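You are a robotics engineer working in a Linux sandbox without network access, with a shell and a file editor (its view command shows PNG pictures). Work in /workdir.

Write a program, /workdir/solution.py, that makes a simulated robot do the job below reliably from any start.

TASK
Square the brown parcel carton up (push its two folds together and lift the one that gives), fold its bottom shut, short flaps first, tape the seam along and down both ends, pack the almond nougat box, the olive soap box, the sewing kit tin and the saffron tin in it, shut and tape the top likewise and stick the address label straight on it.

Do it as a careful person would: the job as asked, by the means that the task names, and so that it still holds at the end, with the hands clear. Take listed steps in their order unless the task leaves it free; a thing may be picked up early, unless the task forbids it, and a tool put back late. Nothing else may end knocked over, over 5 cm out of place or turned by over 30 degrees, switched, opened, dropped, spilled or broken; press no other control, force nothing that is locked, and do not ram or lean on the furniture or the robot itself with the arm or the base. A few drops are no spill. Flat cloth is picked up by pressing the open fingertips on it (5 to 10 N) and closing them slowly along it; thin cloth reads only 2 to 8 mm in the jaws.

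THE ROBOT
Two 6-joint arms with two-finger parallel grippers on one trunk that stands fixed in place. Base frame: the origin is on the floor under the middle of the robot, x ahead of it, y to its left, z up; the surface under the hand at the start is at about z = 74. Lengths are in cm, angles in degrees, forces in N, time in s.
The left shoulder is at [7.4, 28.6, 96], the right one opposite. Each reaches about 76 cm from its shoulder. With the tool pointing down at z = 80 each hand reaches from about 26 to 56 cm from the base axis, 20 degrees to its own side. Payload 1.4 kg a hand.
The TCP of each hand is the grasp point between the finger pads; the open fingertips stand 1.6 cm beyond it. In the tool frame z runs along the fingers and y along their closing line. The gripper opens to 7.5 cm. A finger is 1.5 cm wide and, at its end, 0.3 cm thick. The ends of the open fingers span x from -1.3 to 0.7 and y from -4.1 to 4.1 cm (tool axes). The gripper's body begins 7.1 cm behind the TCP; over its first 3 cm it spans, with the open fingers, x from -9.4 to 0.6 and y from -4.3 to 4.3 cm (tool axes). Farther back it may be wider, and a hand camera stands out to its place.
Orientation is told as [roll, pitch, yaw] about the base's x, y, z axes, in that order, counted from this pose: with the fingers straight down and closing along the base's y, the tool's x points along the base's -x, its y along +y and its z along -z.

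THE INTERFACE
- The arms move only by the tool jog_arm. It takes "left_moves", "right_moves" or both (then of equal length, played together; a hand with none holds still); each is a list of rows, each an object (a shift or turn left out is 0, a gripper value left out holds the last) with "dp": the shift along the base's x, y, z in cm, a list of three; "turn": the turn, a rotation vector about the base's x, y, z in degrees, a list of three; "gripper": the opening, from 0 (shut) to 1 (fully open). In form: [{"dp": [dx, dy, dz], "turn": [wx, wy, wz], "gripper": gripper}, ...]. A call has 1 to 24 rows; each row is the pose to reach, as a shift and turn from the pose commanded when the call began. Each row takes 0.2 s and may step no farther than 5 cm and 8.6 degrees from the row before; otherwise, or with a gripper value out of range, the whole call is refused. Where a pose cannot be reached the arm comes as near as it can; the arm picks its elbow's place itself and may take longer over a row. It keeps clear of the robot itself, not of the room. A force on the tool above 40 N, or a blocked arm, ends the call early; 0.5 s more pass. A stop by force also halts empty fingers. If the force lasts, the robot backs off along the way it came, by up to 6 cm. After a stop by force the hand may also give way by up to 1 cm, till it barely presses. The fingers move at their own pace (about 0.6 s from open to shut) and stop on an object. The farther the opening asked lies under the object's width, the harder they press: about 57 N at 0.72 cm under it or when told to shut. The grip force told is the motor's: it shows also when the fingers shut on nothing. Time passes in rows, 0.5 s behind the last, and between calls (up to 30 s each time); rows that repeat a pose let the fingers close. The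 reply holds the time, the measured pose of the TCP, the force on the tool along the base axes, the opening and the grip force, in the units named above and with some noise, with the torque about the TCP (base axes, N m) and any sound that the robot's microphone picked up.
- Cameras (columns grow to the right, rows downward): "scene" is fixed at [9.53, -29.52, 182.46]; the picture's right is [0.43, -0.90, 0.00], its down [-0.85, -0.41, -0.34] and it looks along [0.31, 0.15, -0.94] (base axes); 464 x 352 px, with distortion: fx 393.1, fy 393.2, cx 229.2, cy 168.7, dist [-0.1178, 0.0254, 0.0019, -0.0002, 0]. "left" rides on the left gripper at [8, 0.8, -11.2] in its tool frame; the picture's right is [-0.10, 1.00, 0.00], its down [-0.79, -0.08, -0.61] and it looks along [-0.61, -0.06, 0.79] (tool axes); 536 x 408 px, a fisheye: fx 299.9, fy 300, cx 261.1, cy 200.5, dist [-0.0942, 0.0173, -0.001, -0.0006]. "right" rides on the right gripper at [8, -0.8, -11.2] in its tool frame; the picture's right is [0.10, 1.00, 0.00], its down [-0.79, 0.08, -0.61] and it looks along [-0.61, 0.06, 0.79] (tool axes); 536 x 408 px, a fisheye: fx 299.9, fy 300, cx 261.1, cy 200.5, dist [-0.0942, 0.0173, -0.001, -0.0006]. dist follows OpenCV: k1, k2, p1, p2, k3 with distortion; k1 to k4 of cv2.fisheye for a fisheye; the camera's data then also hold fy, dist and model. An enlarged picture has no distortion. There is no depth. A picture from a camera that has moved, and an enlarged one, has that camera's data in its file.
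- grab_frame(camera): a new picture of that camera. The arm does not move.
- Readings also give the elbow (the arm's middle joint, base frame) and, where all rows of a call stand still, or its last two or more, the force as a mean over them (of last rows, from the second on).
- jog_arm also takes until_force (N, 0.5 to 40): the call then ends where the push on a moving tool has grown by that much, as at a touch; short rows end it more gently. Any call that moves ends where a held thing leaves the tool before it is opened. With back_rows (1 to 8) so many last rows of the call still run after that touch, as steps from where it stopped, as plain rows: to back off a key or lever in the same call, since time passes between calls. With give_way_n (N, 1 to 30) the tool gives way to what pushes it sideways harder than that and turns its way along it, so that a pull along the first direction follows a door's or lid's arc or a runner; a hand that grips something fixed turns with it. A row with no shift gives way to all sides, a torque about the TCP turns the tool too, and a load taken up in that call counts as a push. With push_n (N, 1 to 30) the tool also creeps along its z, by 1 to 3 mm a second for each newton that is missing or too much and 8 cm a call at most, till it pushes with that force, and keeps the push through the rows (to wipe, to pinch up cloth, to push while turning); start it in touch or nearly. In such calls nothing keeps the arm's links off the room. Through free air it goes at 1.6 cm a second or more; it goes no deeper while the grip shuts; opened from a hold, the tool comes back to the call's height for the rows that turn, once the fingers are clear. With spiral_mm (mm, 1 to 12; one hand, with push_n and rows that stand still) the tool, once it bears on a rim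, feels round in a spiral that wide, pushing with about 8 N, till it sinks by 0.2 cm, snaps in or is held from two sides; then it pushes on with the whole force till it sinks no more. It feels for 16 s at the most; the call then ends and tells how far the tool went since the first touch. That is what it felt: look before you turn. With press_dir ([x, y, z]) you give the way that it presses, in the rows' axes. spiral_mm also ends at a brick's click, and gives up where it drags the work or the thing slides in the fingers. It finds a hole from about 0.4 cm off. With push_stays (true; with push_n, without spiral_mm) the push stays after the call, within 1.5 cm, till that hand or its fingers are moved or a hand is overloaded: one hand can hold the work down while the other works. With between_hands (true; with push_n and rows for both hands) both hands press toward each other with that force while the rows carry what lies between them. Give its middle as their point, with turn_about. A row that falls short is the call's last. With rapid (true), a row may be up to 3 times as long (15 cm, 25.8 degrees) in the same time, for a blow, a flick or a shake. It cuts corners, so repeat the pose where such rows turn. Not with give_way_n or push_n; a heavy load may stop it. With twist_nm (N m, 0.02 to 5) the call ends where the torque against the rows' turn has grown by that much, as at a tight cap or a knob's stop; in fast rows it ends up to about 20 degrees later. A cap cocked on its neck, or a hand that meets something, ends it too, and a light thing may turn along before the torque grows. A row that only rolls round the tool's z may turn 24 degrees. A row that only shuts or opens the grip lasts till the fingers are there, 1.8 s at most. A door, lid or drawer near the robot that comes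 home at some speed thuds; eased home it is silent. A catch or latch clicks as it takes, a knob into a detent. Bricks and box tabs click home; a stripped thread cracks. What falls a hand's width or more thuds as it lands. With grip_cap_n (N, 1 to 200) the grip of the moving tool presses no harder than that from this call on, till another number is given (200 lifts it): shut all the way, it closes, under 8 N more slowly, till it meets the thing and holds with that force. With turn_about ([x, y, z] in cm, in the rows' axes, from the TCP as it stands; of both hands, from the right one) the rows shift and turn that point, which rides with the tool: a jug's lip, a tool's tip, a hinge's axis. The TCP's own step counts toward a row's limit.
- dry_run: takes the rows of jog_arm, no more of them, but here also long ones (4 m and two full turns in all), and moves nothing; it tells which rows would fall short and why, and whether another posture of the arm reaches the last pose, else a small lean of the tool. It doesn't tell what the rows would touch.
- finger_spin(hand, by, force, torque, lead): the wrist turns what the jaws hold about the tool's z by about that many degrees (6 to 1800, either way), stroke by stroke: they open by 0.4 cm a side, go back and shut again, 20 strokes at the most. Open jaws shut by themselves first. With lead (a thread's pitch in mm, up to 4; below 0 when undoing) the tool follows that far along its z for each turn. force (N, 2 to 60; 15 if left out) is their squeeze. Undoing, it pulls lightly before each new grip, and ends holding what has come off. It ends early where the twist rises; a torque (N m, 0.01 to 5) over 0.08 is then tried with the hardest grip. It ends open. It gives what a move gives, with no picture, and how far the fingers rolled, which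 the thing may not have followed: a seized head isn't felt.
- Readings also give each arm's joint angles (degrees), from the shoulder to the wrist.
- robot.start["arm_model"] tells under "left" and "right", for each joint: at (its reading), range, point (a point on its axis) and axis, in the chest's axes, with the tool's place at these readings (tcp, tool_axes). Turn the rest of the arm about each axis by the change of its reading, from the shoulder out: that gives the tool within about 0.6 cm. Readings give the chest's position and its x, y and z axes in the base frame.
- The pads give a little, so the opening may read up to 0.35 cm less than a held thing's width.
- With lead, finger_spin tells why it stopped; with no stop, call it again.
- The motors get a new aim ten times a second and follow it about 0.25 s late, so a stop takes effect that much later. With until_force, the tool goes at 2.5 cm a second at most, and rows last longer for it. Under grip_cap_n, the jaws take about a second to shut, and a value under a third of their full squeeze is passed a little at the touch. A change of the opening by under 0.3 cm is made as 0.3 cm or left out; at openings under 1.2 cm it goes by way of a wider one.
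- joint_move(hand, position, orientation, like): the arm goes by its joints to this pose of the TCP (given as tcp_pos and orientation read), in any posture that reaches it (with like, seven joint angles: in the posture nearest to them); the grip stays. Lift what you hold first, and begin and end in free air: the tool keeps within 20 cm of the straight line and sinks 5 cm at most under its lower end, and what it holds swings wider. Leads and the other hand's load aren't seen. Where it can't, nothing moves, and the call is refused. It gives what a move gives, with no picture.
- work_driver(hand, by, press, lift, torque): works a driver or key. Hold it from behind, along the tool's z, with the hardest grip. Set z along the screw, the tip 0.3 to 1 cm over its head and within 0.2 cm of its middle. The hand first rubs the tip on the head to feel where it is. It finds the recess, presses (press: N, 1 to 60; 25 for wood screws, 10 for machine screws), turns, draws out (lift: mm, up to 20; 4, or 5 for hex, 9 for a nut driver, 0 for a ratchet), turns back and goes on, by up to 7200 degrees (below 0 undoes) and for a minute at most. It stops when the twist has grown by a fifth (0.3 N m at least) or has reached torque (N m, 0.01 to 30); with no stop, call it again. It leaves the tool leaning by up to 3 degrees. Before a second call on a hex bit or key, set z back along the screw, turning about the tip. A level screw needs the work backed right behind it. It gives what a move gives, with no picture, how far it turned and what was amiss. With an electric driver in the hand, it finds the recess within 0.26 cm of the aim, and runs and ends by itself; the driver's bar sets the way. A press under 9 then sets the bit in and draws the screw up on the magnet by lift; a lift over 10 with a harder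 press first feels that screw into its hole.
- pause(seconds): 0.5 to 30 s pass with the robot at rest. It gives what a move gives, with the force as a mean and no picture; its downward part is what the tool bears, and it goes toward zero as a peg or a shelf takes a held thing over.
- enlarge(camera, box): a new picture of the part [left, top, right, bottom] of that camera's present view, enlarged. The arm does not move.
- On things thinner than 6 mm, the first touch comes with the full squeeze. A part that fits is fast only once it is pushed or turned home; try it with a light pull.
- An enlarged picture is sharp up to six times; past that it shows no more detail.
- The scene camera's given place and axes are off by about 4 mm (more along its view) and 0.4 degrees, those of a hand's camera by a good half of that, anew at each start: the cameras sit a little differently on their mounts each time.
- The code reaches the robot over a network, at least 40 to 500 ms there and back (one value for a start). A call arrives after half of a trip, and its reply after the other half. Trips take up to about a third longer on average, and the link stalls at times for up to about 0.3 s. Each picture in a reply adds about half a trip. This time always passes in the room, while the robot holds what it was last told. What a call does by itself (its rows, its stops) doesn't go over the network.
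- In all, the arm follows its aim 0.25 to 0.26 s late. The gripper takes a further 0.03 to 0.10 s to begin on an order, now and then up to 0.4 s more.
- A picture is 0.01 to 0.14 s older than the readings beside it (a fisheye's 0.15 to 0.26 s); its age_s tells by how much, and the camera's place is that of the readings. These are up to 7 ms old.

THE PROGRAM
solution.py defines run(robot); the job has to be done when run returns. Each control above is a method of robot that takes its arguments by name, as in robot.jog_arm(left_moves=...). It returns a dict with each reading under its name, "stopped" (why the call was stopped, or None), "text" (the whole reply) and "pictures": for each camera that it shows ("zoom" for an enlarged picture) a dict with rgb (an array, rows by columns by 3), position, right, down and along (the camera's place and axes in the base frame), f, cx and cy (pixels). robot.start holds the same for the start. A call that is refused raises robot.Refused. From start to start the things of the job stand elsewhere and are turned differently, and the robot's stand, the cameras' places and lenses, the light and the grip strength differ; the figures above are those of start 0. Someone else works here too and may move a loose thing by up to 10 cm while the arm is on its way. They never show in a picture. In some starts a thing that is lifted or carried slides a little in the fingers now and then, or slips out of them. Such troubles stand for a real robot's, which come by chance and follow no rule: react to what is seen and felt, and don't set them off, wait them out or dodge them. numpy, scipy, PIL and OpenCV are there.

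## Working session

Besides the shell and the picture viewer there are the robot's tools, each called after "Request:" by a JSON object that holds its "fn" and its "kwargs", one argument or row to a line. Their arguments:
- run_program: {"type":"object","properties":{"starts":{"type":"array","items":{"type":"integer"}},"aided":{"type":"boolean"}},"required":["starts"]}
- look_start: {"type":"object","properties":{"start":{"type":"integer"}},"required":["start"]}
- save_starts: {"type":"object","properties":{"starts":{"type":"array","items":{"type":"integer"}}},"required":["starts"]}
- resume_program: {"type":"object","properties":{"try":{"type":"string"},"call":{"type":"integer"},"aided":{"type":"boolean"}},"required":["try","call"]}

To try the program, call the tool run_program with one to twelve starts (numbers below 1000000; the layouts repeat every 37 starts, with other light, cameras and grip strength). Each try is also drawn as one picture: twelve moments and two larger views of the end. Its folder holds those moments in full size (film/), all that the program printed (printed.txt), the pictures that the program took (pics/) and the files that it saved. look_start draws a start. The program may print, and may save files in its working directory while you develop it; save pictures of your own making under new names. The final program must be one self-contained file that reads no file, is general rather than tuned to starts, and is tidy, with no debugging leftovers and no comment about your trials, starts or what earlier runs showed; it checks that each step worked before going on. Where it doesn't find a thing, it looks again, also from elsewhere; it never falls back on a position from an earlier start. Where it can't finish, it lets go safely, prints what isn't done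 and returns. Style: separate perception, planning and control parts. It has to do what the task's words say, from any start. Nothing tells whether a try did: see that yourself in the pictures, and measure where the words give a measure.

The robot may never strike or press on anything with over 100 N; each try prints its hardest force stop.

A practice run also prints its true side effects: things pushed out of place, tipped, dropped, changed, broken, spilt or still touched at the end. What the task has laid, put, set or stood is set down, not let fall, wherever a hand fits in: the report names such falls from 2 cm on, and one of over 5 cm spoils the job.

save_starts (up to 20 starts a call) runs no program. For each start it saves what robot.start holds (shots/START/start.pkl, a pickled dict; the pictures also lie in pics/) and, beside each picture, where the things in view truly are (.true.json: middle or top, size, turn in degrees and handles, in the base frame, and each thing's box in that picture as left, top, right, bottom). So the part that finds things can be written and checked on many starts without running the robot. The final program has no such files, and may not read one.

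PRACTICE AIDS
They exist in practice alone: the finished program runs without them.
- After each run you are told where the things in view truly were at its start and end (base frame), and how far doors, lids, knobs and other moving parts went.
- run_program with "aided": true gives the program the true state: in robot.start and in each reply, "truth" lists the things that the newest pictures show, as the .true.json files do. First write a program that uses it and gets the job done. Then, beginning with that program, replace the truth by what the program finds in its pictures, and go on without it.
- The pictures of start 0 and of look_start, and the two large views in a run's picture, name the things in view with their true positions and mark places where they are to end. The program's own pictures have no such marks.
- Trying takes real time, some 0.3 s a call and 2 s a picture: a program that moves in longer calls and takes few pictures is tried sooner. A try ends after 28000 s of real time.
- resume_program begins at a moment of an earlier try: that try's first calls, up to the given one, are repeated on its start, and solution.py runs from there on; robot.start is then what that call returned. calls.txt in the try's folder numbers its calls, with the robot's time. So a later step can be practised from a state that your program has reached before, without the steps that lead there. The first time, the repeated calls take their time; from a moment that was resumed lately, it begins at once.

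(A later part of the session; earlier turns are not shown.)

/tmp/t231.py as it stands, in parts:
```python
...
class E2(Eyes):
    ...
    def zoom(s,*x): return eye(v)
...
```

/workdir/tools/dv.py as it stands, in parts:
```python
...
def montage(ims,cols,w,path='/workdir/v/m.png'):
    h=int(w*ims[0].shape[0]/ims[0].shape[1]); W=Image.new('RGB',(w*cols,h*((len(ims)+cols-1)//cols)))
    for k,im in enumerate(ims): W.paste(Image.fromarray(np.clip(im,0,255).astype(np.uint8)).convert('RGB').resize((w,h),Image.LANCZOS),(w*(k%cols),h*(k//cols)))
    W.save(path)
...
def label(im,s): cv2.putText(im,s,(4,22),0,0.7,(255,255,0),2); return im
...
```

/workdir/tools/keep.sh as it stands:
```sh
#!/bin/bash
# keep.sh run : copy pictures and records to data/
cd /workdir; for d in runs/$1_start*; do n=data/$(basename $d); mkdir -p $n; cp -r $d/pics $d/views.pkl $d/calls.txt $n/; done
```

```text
truly, at the start (base frame, cm): almond nougat box middle [50.2, -32.8, 75.3], turned 110.0 degrees; brown parcel carton inside top [46.3, 13.0, 82.8], turned -109.0 degrees; olive soap box middle [43.1, -21.3, 75.7], turned -95.0 degrees; sewing kit tin middle [64.2, -18.8, 75.2], turned 83.0 degrees; saffron tin middle [62.1, -27.8, 75.2], turned -161.0 degrees; address label middle [52.8, 54.4, 81.5], turned -85.0 degrees; brown parcel carton front bottom flap middle [41.6, 14.5, 74.2], turned to 0.0 degrees (shut 90.0, open 0.0); brown parcel carton left bottom flap middle [43.1, 17.7, 74.9], turned to 0.0 degrees (shut 90.0, open 0.0); drawer front panel middle [43.3, -60.0, 77.6], turned -90.0 degrees; softener insert middle [47.5, -43.6, 75.9], turned -87.0 degrees; brown parcel carton back bottom flap middle [36.1, -1.5, 75.2], turned to 0.0 degrees (shut 90.0, open 0.0); brown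 parcel carton left wall middle [51.6, 14.8, 74.9], turned to 2.0 degrees (shut 90.0, open 0.0); brown parcel carton right bottom flap middle [35.3, -5.0, 74.5], turned to -0.0 degrees (shut 90.0, open 0.0); brown parcel carton back wall middle [45.0, -4.6, 75.2], turned to 178.0 degrees (shut 90.0, open 0.0); brown parcel carton right wall middle [43.8, -7.9, 74.5], turned to 2.0 degrees (shut 90.0, open 0.0); liquid detergent gate middle [60.0, -44.0, 76.8], turned -85.0 degrees
truly, at the end (base frame, cm): brown parcel carton middle [49.5, -4.0, 79.2], turned -141.0 degrees; brown parcel carton inside top [44.0, 2.8, 74.8], turned -141.0 degrees; olive soap box middle [47.3, 0.8, 76.3], turned -50.0 degrees; sewing kit tin middle [43.1, 7.4, 78.5], turned 132.0 degrees; address label middle [52.8, 54.4, 81.5], turned -85.0 degrees; brown parcel carton back top flap middle [40.3, 6.5, 86.9], turned to 53.1 degrees (shut 90.0, open 0.0); brown parcel carton back wall middle [38.1, 9.2, 79.2], turned to 92.0 degrees (shut 90.0, open 0.0); drawer front panel middle [43.3, -60.0, 77.6], turned -90.0 degrees; brown parcel carton left top flap middle [50.0, 7.5, 84.0], turned to 88.8 degrees (shut 90.0, open 0.0); brown parcel carton right top flap middle [37.5, -2.3, 83.0], turned to 102.1 degrees (shut 90.0, open 0.0); softener insert middle [47.5, -43.6, 75.9], turned -87.0 degrees; brown parcel carton front top flap middle [47.3, -1.3, 86.9], turned to 52.9 degrees (shut 90.0, open 0.0); brown parcel carton back bottom flap middle [40.8, 5.8, 74.2], turned to 90.0 degrees (shut 90.0, open 0.0); red tape gun middle [56.3, 44.7, 82.7], turned -91.0 degrees
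truly, parts that move: brown parcel carton front bottom flap turns from 90 (shut) to 0 (open) degrees: 0 at the start, -0.2 to 90.4 on the way, 90 at the end; brown parcel carton left bottom flap turns from 90 (shut) to 0 (open) degrees: 0 at the start, -0.3 to 155 on the way, 89.7 at the end; brown parcel carton back bottom flap turns from 90 (shut) to 0 (open) degrees: 0 at the start, -3.3 to 90.5 on the way, 90 at the end; brown parcel carton left wall turns from 90 (shut) to 0 (open) degrees: 2 at the start, 2 to 135 on the way, 88 at the end; brown parcel carton right bottom flap turns from 90 (shut) to 0 (open) degrees: -0 at the start, -0.1 to 162.6 on the way, 89.7 at the end; brown parcel carton back wall turns from 90 (shut) to 0 (open) degrees: 178 at the start, 45 to 178 on the way, 92 at the end; brown parcel carton right wall turns from 90 (shut) to 0 (open) degrees: 2 at the start, 2 to 135 on the way, 88 at the end; brown parcel carton left top flap turns from 90 (shut) to 0 (open) degrees: 0 at the start, -0.4 to 111.9 on the way, 88.8 at the end
The tape gun is not back in its place: the gun is nowhere to be seen
Stopped: the gun is nowhere to be seen. Not done: tape the top; stick the label on

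start 332: the program ran to its end; ended at 1459 s after 467 calls; force stops 0; side effects: none; picture: runs/161_start332/film.png
truly, at the start (base frame, cm): almond nougat box middle [28.0, -40.9, 75.3], turned -161.0 degrees; brown parcel carton inside top [30.4, -8.8, 82.8], turned -63.0 degrees; olive soap box middle [39.7, -51.9, 75.7], turned -35.0 degrees; sewing kit tin middle [57.5, -35.8, 75.2], turned -86.0 degrees; saffron tin middle [56.6, -57.5, 75.2], turned -71.0 degrees; address label middle [36.7, 33.4, 81.5], turned -96.0 degrees; brown parcel carton left bottom flap middle [24.8, -7.7, 74.9], turned to 0.0 degrees (shut 90.0, open 0.0); brown parcel carton left wall middle [32.8, -3.6, 74.9], turned to 2.0 degrees (shut 90.0, open 0.0); brown parcel carton front bottom flap middle [26.0, -11.0, 74.2], turned to 0.0 degrees (shut 90.0, open 0.0); brown parcel carton left top flap middle [40.8, 0.5, 74.9], turned to 0.0 degrees (shut 90.0, open 0.0); brown parcel carton front top flap middle [42.7, -2.5, 74.2], turned to 0.0 degrees (shut 90.0, open 0.0); brown parcel carton back bottom flap middle [33.8, -26.1, 75.2], turned to 0.0 degrees (shut 90.0, open 0.0); brown parcel carton back wall middle [42.1, -21.9, 75.2], turned to 178.0 degrees (shut 90.0, open 0.0); brown parcel carton back top flap middle [50.5, -17.6, 75.2], turned to 0.0 degrees (shut 90.0, open 0.0); red tape gun middle [46.5, 15.9, 76.9], turned -2.0 degrees; softener insert middle [37.5, -63.6, 75.9], turned -87.0 degrees
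truly, at the end (base frame, cm): brown parcel carton middle [51.7, -3.2, 79.2], turned -91.0 degrees; address label middle [38.0, -3.3, 84.5], turned -179.0 degrees; label feeder middle [39.3, 33.1, 77.7], turned -96.0 degrees; softener insert middle [37.5, -63.6, 75.9], turned -87.0 degrees; brown parcel carton left top flap middle [43.3, 4.5, 83.9], turned to 89.9 degrees (shut 90.0, open 0.0); brown parcel carton left wall middle [43.2, 8.9, 79.2], turned to 87.8 degrees (shut 90.0, open 0.0); red tape gun middle [47.0, 17.5, 76.9], turned -3.0 degrees; drawer front panel middle [33.3, -80.0, 77.6], turned -90.0 degrees; brown parcel carton back top flap middle [38.6, -3.6, 84.3], turned to 89.9 degrees (shut 90.0, open 0.0); brown parcel carton back wall middle [34.3, -3.5, 79.2], turned to 92.2 degrees (shut 90.0, open 0.0)
truly, parts that move: brown parcel carton left bottom flap turns from 90 (shut) to 0 (open) degrees: 0 at the start, -0.1 to 158.4 on the way, 89.7 at the end; brown parcel carton left wall turns from 90 (shut) to 0 (open) degrees: 2 at the start, 2 to 135 on the way, 87.8 at the end; brown parcel carton front bottom flap turns from 90 (shut) to 0 (open) degrees: 0 at the start, -1.2 to 90.4 on the way, 90 at the end; brown parcel carton left top flap turns from 90 (shut) to 0 (open) degrees: 0 at the start, 0 to 118.9 on the way, 89.9 at the end; brown parcel carton front top flap turns from 90 (shut) to 0 (open) degrees: 0 at the start, -2.3 to 90.3 on the way, 90.2 at the end; brown parcel carton back bottom flap turns from 90 (shut) to 0 (open) degrees: 0 at the start, -4.5 to 90.4 on the way, 90 at the end; brown parcel carton back wall turns from 90 (shut) to 0 (open) degrees: 178 at the start, 45 to 178 on the way, 92.2 at the end; brown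 parcel carton back top flap turns from 90 (shut) to 0 (open) degrees: 0 at the start, 0 to 90.3 on the way, 89.9 at the end
The parcel is packed, taped and labelled.
```

```bash
cd /workdir; tools/keep.sh 161 >/dev/null 2>&1; ls runs/161_start331 data/161_start331; export OMP_NUM_THREADS=1; cat > /tmp/ends2.py <<'E'
exec(open('/workdir/tools/dv.py').read())
import sys
ims=[]
for d in sorted(glob.glob(f'/workdir/runs/{sys.argv[1]}_*')):
    F=sorted(glob.glob(d+'/pics/*zoom.png') or glob.glob(d.replace('runs','data')+'/pics/*zoom.png'),key=lambda f:int(f.split('/')[-1].split('_')[0]))
    im=np.array(Image.open(F[-1]).convert('RGB')); ims.append(label(np.ascontiguousarray((255*(im/255.)**0.75).astype(np.uint8)),d.split('/')[-1]))
montage(ims,4,400)
E
python3 /tmp/ends2.py 161
```

```text
data/161_start331:
calls.txt
pics

runs/161_start331:
calls.txt
film
film.png
pics
printed.txt
solution.py
```

View /workdir/v/m.png

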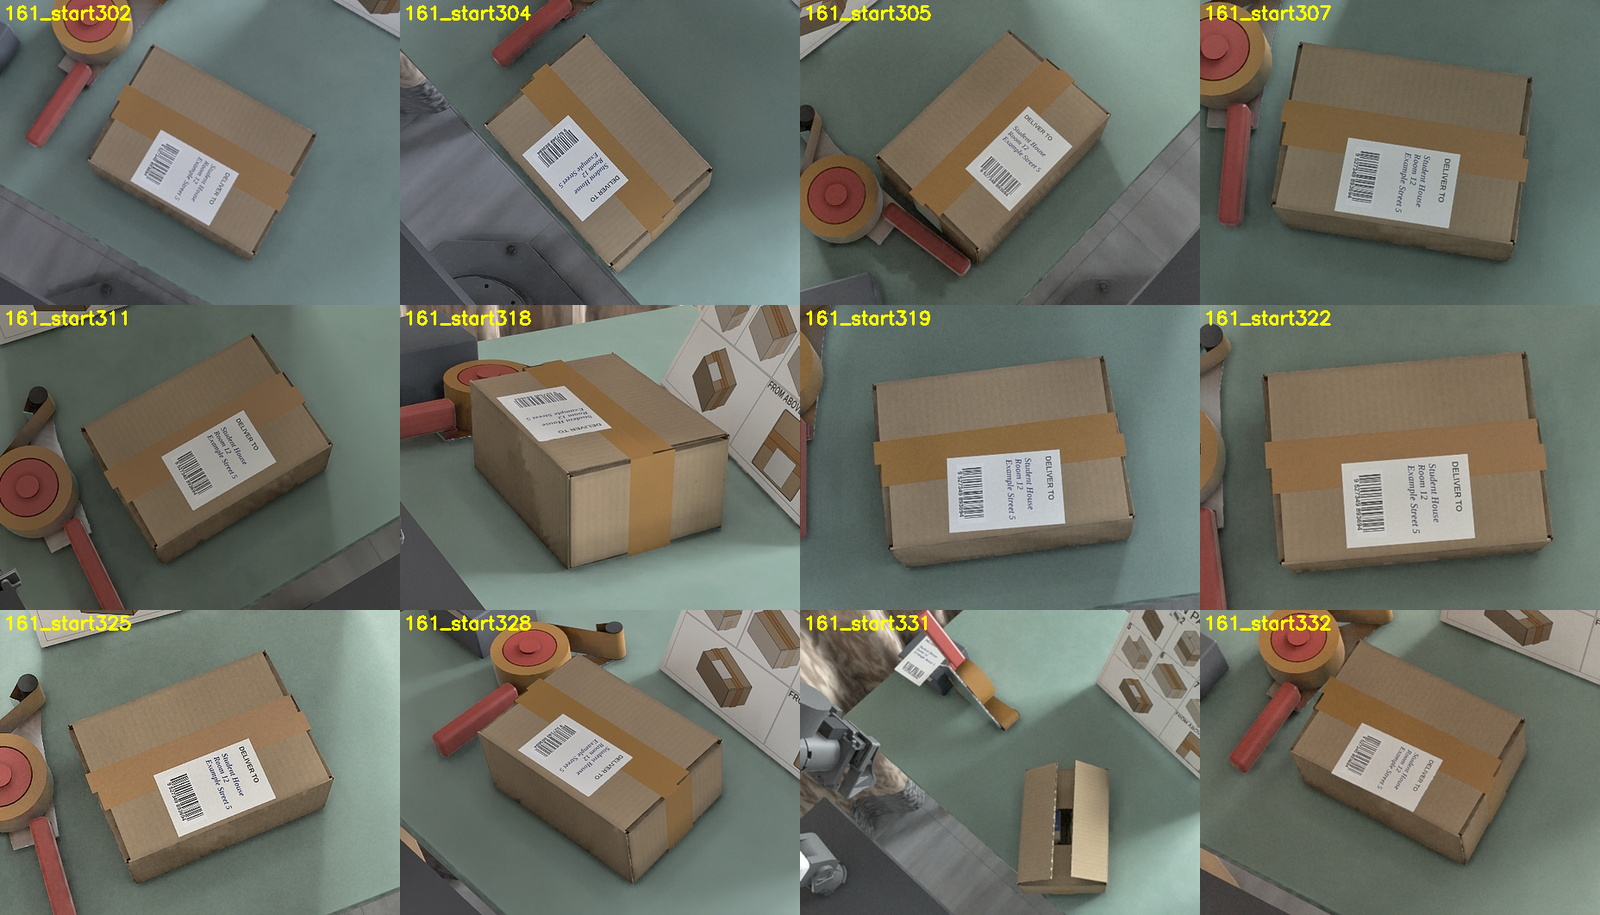

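View /workdir/runs/161_start331/film.png

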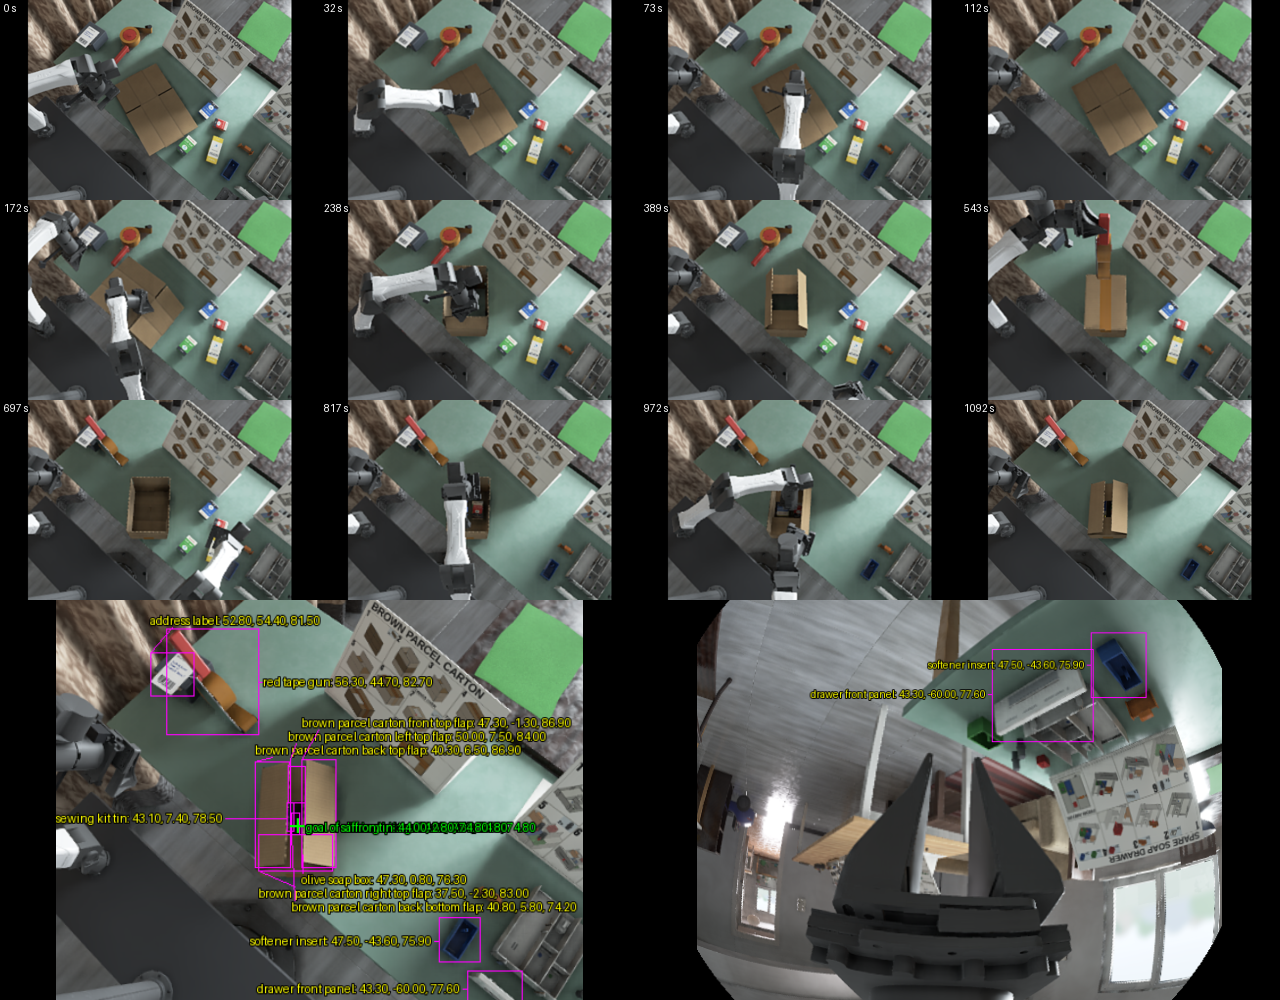

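```bash
cd /workdir; export OMP_NUM_THREADS=1; awk '$2>530 && $2<625' runs/161_start331/calls.txt | cut -c1-120 | tr '\n' ';'; cat > /tmp/seq.py <<'E'
exec(open('/workdir/tools/dv.py').read())
import sys
def seq(run):
    d='/workdir/runs/'+run
    C=[l.split() for l in open(d+'/calls.txt') if l.split()[3] in ('grab_frame','enlarge')]
    F=sorted((f for f in glob.glob(d+'/pics/*.png') if '/000_' not in f),key=lambda f:int(f.split('/')[-1].split('_')[0]))
    assert len(C)==len(F),(len(C),len(F))
    return [(int(c[0]),float(c[1]),f) for c,f in zip(C,F)]
def show(items,cols,w,path):
    ims=[]
    for n,t,f in items:
        im=np.array(Image.open(f).convert('RGB').resize((464,352))); ims.append(label(np.ascontiguousarray((255*(im/255.)**0.8).astype(np.uint8)),f'{n} {t:.0f}s {f.split("_")[-1][:-4]}'))
    montage(ims,cols,w,path)
if __name__=='__main__':
    show([x for x in seq(sys.argv[1]) if float(sys.argv[2])<x[1]<float(sys.argv[3])][:12],4,380,'/workdir/v/m.png')
E
python3 /tmp/seq.py 161_start331 540 620
```

```text
190 533.5 s jog_arm;191 536.3 s jog_arm;192 538.2 s jog_arm;193 542.6 s jog_arm;194 547.5 s jog_arm;195 548.9 s jog_arm;196 551.6 s jog_arm;197 554.7 s jog_arm;198 556.1 s jog_arm;199 556.2 s grab_frame;200 560.1 s jog_arm;201 564.2 s jog_arm;202 568.6 s jog_arm;203 570.3 s jog_arm;204 571.7 s jog_arm;205 577.0 s jog_arm;206 577.1 s enlarge;207 583.3 s jog_arm;208 584.6 s jog_arm;209 584.7 s grab_frame;210 584.9 s grab_frame;211 590.5 s jog_arm;212 591.5 s jog_arm;213 591.6 s enlarge;214 593.1 s grab_frame;215 598.8 s jog_arm;216 599.0 s grab_frame;217 602.0 s jog_arm;218 602.1 s grab_frame;219 605.9 s jog_arm;220 606.0 s grab_frame;221 609.2 s jog_arm;222 609.3 s grab_frame;223 612.5 s jog_arm;224 612.7 s grab_frame;225 615.3 s jog_arm;226 616.5 s jog_arm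;227 618.8 s jog_arm;228 621.0 s jog_arm;229 622.9 s jog_arm;
```

View /workdir/v/m.png

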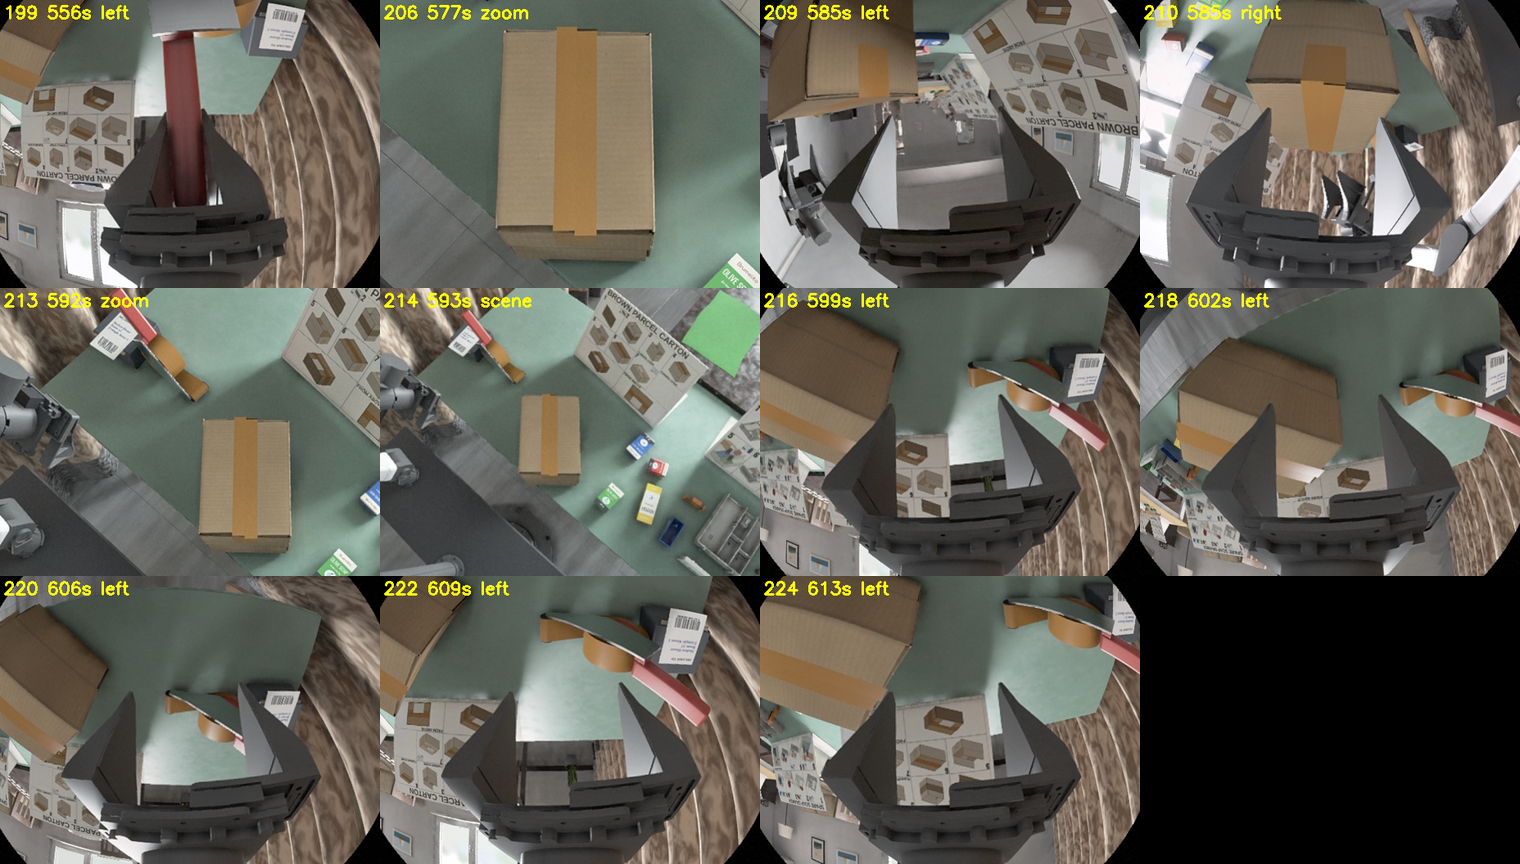

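View /workdir/runs/161_start305/film.png

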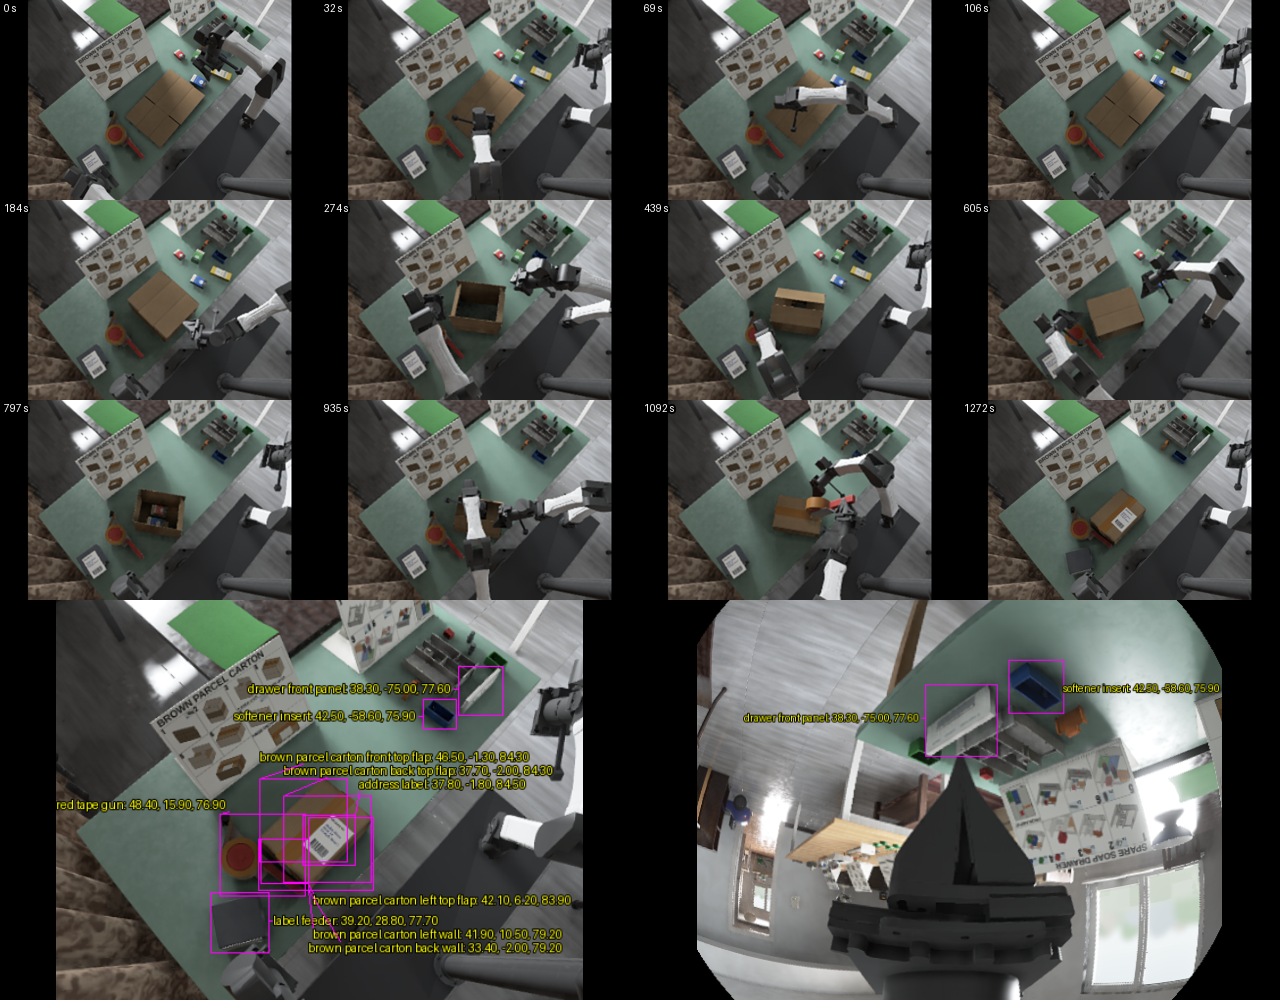

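```bash
cd /workdir; export OMP_NUM_THREADS=1; cat > /tmp/s2.py <<'E'
exec(open('/tmp/seq.py').read().split("if __name__")[0])
a=seq('161_start305')[-10:]; b=seq('161_start319')[-10:]
show(a+b,5,360,'/workdir/v/m.png')
E
python3 /tmp/s2.py; tail -62 runs/161_start305/calls.txt | cut -c1-100 | tr '\n' ';'
```

```text
397 1098.6 s jog_arm;398 1099.5 s jog_arm;399 1102.7 s jog_arm;400 1106.7 s jog_arm;401 1109.7 s jog_arm;402 1111.2 s jog_arm;403 1115.6 s jog_arm;404 1120.1 s jog_arm;405 1121.5 s jog_arm;406 1123.9 s jog_arm;407 1126.8 s jog_arm;408 1128.2 s jog_arm;409 1128.3 s grab_frame;410 1130.5 s jog_arm;411 1131.8 s jog_arm;412 1131.9 s grab_frame;413 1138.0 s jog_arm;414 1140.6 s jog_arm;415 1145.2 s jog_arm;416 1146.6 s jog_arm;417 1147.9 s jog_arm;418 1151.4 s jog_arm;419 1151.4 s enlarge;420 1157.4 s jog_arm;421 1159.0 s jog_arm;422 1159.0 s grab_frame;423 1159.2 s grab_frame;424 1164.7 s jog_arm;425 1166.3 s jog_arm;426 1166.3 s enlarge;427 1174.2 s jog_arm;428 1175.6 s jog_arm;429 1181.0 s jog_arm;430 1181.8 s jog_arm;431 1183.8 s jog_arm;432 1188.0 s jog_arm;433 1188.1 s enlarge;434 1192.6 s jog_arm;435 1192.7 s grab_frame;436 1198.5 s jog_arm;437 1199.6 s jog_arm;438 1201.4 s jog_arm;439 1203.4 s jog_arm;440 1207.4 s jog_arm;441 1212.2 s jog_arm;442 1212.2 s enlarge;443 1218.0 s jog_arm;444 1223.3 s jog_arm;445 1224.3 s jog_arm;446 1227.3 s jog_arm;447 1228.7 s jog_arm;448 1232.7 s jog_arm;449 1237.9 s jog_arm;450 1243.3 s jog_arm;451 1248.7 s jog_arm;452 1254.1 s jog_arm;453 1259.5 s jog_arm;454 1264.2 s jog_arm;455 1269.9 s jog_arm;456 1271.2 s jog_arm;457 1271.3 s enlarge;458 1271.8 s enlarge;
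```

View /workdir/v/m.png

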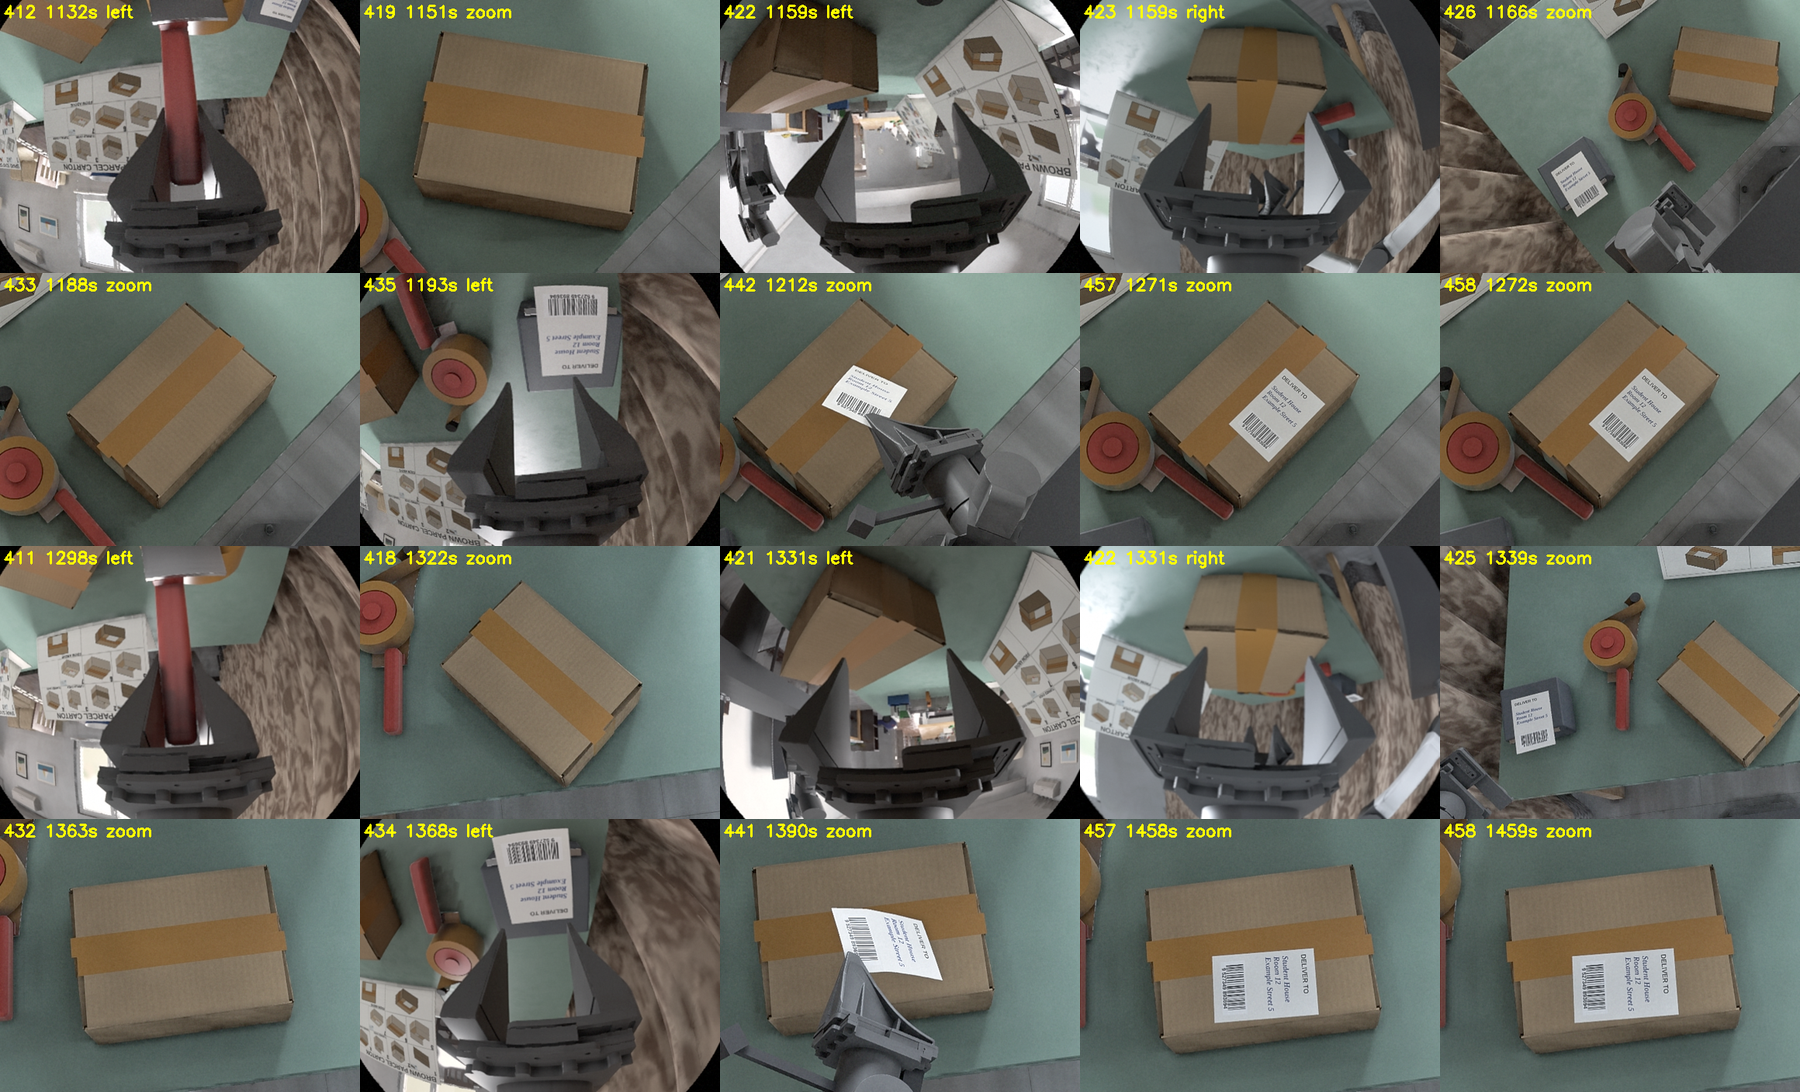

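```bash
cd /workdir; ls prog; grep -n "def take_label" -A75 prog/g_job*; cmp solution.py final_161.py && echo same
```

```text
a_geom.py
b_things.py
bounds
c_see.py
d_plan.py
d_strokes.py
e_control.py
f_eyes.py
g_job.py
h_main.py
738:def take_label(arms, eyes):
739-    """Peel the label off its feeder and hold it over the parcel. Returns its place there, the aim, and the grip and tilt for laying it."""
740-    room = arms.room
741-    for attempt in range(3):
742-        arms.travel({"left": plan_viewing(room, "left", room.poses["label"][:3, 3], 22)}, grip={"left": 4.5})
743-        if eyes.close_look("left", "label") is None:
744-            arms.park()
745-            eyes.find("label")
746-            continue
747-        label = room.poses["label"]
748-        grip, tilt, (side, *lay) = plan_labelling(room)
749-        pinch = shifted(label_grip(label, *grip, *tilt), 0.9 * EZ + 0.5 * attempt * label[:3, 0])
750-        arms.travel({"left": shifted(pinch, -4 * label[:3, 0])})
751-        arms.move({"left": [pinch]}, step=1, hold=2)
752-        arms.grip("left", 0, 200, hold=4)
753-        arms.move({"left": [shifted(pinch, up * EZ - back * label[:3, 0]) for up, back in ((1.5, 1), (5, 1), (11, 0))]}, step=0.8)
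754-        place, hold = label_place(room.carton, side), (*grip, *lay)
755-        aim = aim_label(arms, eyes, place, hold)
756-        if aim is not None or not eyes.shows("label"):
757-            return place, place if aim is None else aim, hold
758-    raise Failure("the label does not come off its feeder")
759-
760-
761-def lay_label(arms, place, aim, hold, force):
762-    """Lay the label down from its far end, hold that end with the right hand, let go of the other and press it on all over."""
763-    R = plan_smoothing(arms.room, place, arms.body("left").at(laying(aim, *hold, 1.2)))
764-    arms.travel({"right": smoothing(place, R, 9, 0, 0, 6)}, grip={"right": 0})
765-    arms.move({"left": [laying(aim, *hold, height) for height in (10, 7, 5.5, 4, 2.5, 1.2)]}, step=0.5, hold=2)
766-    arms.move({"right": [smoothing(place, R, 3.5, 0, *press) for press in ((0, 3), (0, 0), (force, 0))]}, step=1.5, hold=2)
767-    arms.grip("left", 0.9)
768-    arms.move({"left": [shifted(arms.aim["left"], up * EZ - back * place[:3, 0]) for up, back in ((0, 4), (5, 7))]}, step=0.7)
769-    arms.park("left")
770-    spots = [(0, 0), (-4.2, 0), (-4.2, 2.6), (0, 2.6), (4.2, 2.6), (4.2, -2.6), (0, -2.6), (-4.2, -2.6)]
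771-    arms.move({"right": [smoothing(place, R, 3.5, 0, 0, 2)] + [
772-        smoothing(place, R, *spot, *press) for spot in spots for press in ((0, 2), (0, 0), (7, 0), (7, 0), (0, 0), (0, 2))]}, step=1.5)
773-
774-
775-def stick_label(arms, eyes):
776-    slide_round(arms, eyes, 0, 12)
777-    arms.park("right")
778-    place, aim, hold = take_label(arms, eyes)
779-    for force in (8, 11, 14):
780-        lay_label(arms, place, aim, hold, force)
781-        eyes.carton()
782-        stuck = eyes.stuck_label(place)
783-        arms.park()
784-        if stuck is not None:
785-            break
786-        arms.grip("left", 0, 200, hold=4)
787-        aim = aim_label(arms, eyes, place, hold)
788-        if aim is None:
789-            break
790-    if stuck is None or abs(wrap(yaw_of(stuck[:3, 0]) - arms.room.carton.yaw, 90)) > 8:
791-        raise Failure("the label does not lie straight on the parcel")
792-
793-
794-STEPS = [("look the table over", lambda arms, eyes: eyes.survey()), ("square the carton up", square_up),
795-         ("fold the bottom shut", fold_bottom), ("tape the bottom", tape_seam), ("turn the carton over", turn_over),
796-         *[(f"pack the {name}", lambda arms, eyes, name=name: pack(arms, eyes, name)) for name in GOODS],
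797-         ("fold the top shut", fold_top), ("tape the top", tape_seam), ("stick the label on", stick_label)]
same
```

```bash
cd /workdir; ls -d */ | head -40; cat /tmp/seq.py; ls tries 2>/dev/null | tail -15; cat tools/keep.sh
```

```text
__pycache__/
data/
dev/
pics/
prog/
prog_149/
prog_153/
prog_160/
prog_161/
runs/
shots/
src/
start0/
tools/
v/
exec(open('/workdir/tools/dv.py').read())
import sys
def seq(run):
    d='/workdir/runs/'+run
    C=[l.split() for l in open(d+'/calls.txt') if l.split()[3] in ('grab_frame','enlarge')]
    F=sorted((f for f in glob.glob(d+'/pics/*.png') if '/000_' not in f),key=lambda f:int(f.split('/')[-1].split('_')[0]))
    assert len(C)==len(F),(len(C),len(F))
    return [(int(c[0]),float(c[1]),f) for c,f in zip(C,F)]
def show(items,cols,w,path):
    ims=[]
    for n,t,f in items:
        im=np.array(Image.open(f).convert('RGB').resize((464,352))); ims.append(label(np.ascontiguousarray((255*(im/255.)**0.8).astype(np.uint8)),f'{n} {t:.0f}s {f.split("_")[-1][:-4]}'))
    montage(ims,cols,w,path)
if __name__=='__main__':
    show([x for x in seq(sys.argv[1]) if float(sys.argv[2])<x[1]<float(sys.argv[3])][:12],4,380,'/workdir/v/m.png')
#!/bin/bash
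# keep.sh run : copy pictures and records to data/
cd /workdir; for d in runs/$1_start*; do n=data/$(basename $d); mkdir -p $n; cp -r $d/pics $d/views.pkl $d/calls.txt $n/; done
```

```bash
cd /workdir; grep -n "def plan_labelling" -A40 prog/d_*.py; grep -n "def label_grip" -A16 prog/d_*.py; grep -n "def aim_label" -A28 prog/g_job.py; grep -n "feeder\|\"label\"" prog/*.py | head -60
```

```text
prog/d_strokes.py:593:def plan_labelling(room):
prog/d_strokes.py-594-    """A grip (turn, flip) on the label, the hand's tilt at the feeder, and the flap and the tilt for laying it."""
prog/d_strokes.py-595-    label, body, obstacles, plans = room.poses["label"], Body("left", 4.5), Obstacles(room.blocks()), []
prog/d_strokes.py-596-    for grip in itertools.product((0, 20, 35, 50, 65), (1, -1)):
prog/d_strokes.py-597-        options = [(pitch / 45 + abs(twist) / 30, (pitch, twist)) for pitch in (0, 10, 20, 30, 40) for twist in (0, 10, 20)]
prog/d_strokes.py-598-        tilt, first = best_of(body, options, lambda tilt: [
prog/d_strokes.py-599-            (shifted(label_grip(label, *grip, *tilt), up * EZ - back * label[:3, 0]), obstacles) for up, back in ((0.5, 2), (0.5, 4), (11, 0))], 1.0)
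prog/d_strokes.py-600-        options = [(abs(pitch - 30) / 60 + abs(twist) / 20 + side / 10, (side, pitch, twist))
prog/d_strokes.py-601-                   for side in (-1, 1) for pitch in (20, 30, 40, 50) for twist in (0, 10)]
prog/d_strokes.py-602-        lay, last = best_of(Body("left", 1.0, tips=False), options, lambda lay: [
prog/d_strokes.py-603-            (laying(label_place(room.carton, lay[0]), *grip, *lay[1:], height), obstacles) for height in (9, 1.2)], 0.8)
prog/d_strokes.py-604-        plans.append((min(first, 1.0) + 3 * min(last, 0.2) - tilt[0] / 45 - tilt[1] / 30 - grip[0] / 200, grip, tilt, lay))
prog/d_strokes.py-605-    return max(plans)[1:]
prog/d_strokes.py-606-
prog/d_strokes.py-607-
prog/d_strokes.py-608-def smoothing(place, R, x, y, force=0.0, off=0.0):
prog/d_strokes.py-609-    """Command for the shut right hand to press on the label at this point of it. The flap gives under the push."""
prog/d_strokes.py-610-    return pushing("right", apply(place, (x, y, off - force / 11)), R, -EZ, force)
prog/d_strokes.py-611-
prog/d_strokes.py-612-
prog/d_strokes.py-613-def plan_smoothing(room, place, balls):
prog/d_strokes.py-614-    """The right hand's orientation for pressing the label on while the left hand still holds its end."""
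prog/d_strokes.py-615-    beside, alone = Obstacles(room.blocks(), balls), Obstacles(room.blocks())
prog/d_strokes.py-616-    return best_of(Body("right", tips=False), tool_options(20, 15, 25), lambda R: [
prog/d_strokes.py-617-        (smoothing(place, R, 9, 0, 0, 6), beside), (smoothing(place, R, 3.5, 0), beside),
prog/d_strokes.py-618-        (smoothing(place, R, -4.5, 3), alone), (smoothing(place, R, -4.5, -3), alone)], 1.0)[0]
prog/d_strokes.py:575:def label_grip(label, turn, flip, pitch, twist=0.0):
prog/d_strokes.py-576-    """TCP pose with the jaws above and below the label's free end, from its right side by turn."""
prog/d_strokes.py-577-    R = rot(EY, pitch) @ rot(EX, -twist) @ tool_axes(heading(turn), flip * EZ)
prog/d_strokes.py-578-    return label @ tip_at((1.5 - LABEL[0] / 2, -1.5 * sind(turn), 0), R)
prog/d_strokes.py-579-
prog/d_strokes.py-580-
prog/d_strokes.py-581-def label_place(carton, side):
prog/d_strokes.py-582-    """Where the label is to lie: on a long flap, along the seam."""
prog/d_strokes.py-583-    return carton.T @ pose((side * (SHORT - LABEL[1] - 1.6) / 2, 0, TOP + CARD), rot(EZ, -90))
prog/d_strokes.py-584-
prog/d_strokes.py-585-
prog/d_strokes.py-586-def laying(place, turn, flip, pitch, twist, height):
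prog/d_strokes.py-587-    """TCP pose with the label's far end at its place and the pinched end this high."""
prog/d_strokes.py-588-    length = LABEL[0] - 1.5
prog/d_strokes.py-589-    ahead = length - math.sqrt(length ** 2 - min(height, 7) ** 2)
prog/d_strokes.py-590-    return label_grip(place @ pose((ahead, 0, height)), turn, flip, pitch, twist)
prog/d_strokes.py-591-
731:def aim_label(arms, eyes, place, hold):
732-    """Hold the label over its place. Returns where to aim so that it comes to lie there; None if it is not in sight."""
733-    arms.travel({"left": laying(place, *hold, 10)})
734-    motion = eyes.held_label(shifted(place, arms.fingertip("left") - apply(place, (1.5 - LABEL[0] / 2, 0, 0))))
735-    return None if motion is None else inv(motion) @ place @ pose((0, 0.7, 0))  # it creeps aside as it is laid
736-
737-
738-def take_label(arms, eyes):
739-    """Peel the label off its feeder and hold it over the parcel. Returns its place there, the aim, and the grip and tilt for laying it."""
740-    room = arms.room
741-    for attempt in range(3):
742-        arms.travel({"left": plan_viewing(room, "left", room.poses["label"][:3, 3], 22)}, grip={"left": 4.5})
743-        if eyes.close_look("left", "label") is None:
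744-            arms.park()
745-            eyes.find("label")
746-            continue
747-        label = room.poses["label"]
748-        grip, tilt, (side, *lay) = plan_labelling(room)
749-        pinch = shifted(label_grip(label, *grip, *tilt), 0.9 * EZ + 0.5 * attempt * label[:3, 0])
750-        arms.travel({"left": shifted(pinch, -4 * label[:3, 0])})
751-        arms.move({"left": [pinch]}, step=1, hold=2)
752-        arms.grip("left", 0, 200, hold=4)
753-        arms.move({"left": [shifted(pinch, up * EZ - back * label[:3, 0]) for up, back in ((1.5, 1), (5, 1), (11, 0))]}, step=0.8)
754-        place, hold = label_place(room.carton, side), (*grip, *lay)
755-        aim = aim_label(arms, eyes, place, hold)
756-        if aim is not None or not eyes.shows("label"):
757-            return place, place if aim is None else aim, hold
758-    raise Failure("the label does not come off its feeder")
759-
prog/b_things.py:101:# The label's frame lies in its middle, x along its length away from the end that overhangs the feeder.
prog/b_things.py:113:def feeder_blocks(label):
prog/b_things.py:141:                             feeder_blocks(T) if name == "label" else [block(T, (WALL + 2 * FLAP, FLAT, 2))])
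prog/c_see.py:262:         "label": Look(rectangle(*LABEL)[None], FEEDER_HEIGHT, dict(grey=1.0, blue=0.0), 48, 0.15),
prog/c_see.py:269:    """The label is white on a dark feeder, and the goods are printed in bright colours."""
prog/c_see.py:271:    if name not in (*GOODS, "label"):
prog/c_see.py:275:    if name == "label":
prog/c_see.py:286:    turns = [turn for turn in range(-180, 181, 6) if abs(turn + yaw * (name in ("flat", "label"))) <= (turned or usual)]
prog/d_strokes.py:323:              for y in np.arange(room.poses["label"][1, 3] - 6, 10, -3) for yaw in yaws]
prog/d_strokes.py:493:    """A short shift of the gun toward the feeder, if that gives the carton room which it lacks; else None."""
prog/d_strokes.py:495:    shift = np.clip(Obstacles(room.things["label"]).gap(placed(gun, GUN_BODY)) - 1.5, 0, 2.5) * EY
prog/d_strokes.py:594:    """A grip (turn, flip) on the label, the hand's tilt at the feeder, and the flap and the tilt for laying it."""
prog/d_strokes.py:595:    label, body, obstacles, plans = room.poses["label"], Body("left", 4.5), Obstacles(room.blocks()), []
prog/f_eyes.py:8:HAUNTS = {"gun": ("left", (50, 27), (18, 16)), "label": ("left", (48, 45), (18, 14)), "flat": ("right", (42, -8), (16, 22)),
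prog/f_eyes.py:55:        if name == "label" and "gun" in self.room.poses:
prog/f_eyes.py:86:        for name in ("gun", "label"):
prog/f_eyes.py:96:        self.find("label")
prog/g_job.py:739:    """Peel the label off its feeder and hold it over the parcel. Returns its place there, the aim, and the grip and tilt for laying it."""
prog/g_job.py:742:        arms.travel({"left": plan_viewing(room, "left", room.poses["label"][:3, 3], 22)}, grip={"left": 4.5})
prog/g_job.py:743:        if eyes.close_look("left", "label") is None:
prog/g_job.py:745:            eyes.find("label")
prog/g_job.py:747:        label = room.poses["label"]
prog/g_job.py:756:        if aim is not None or not eyes.shows("label"):
prog/g_job.py:758:    raise Failure("the label does not come off its feeder")
```

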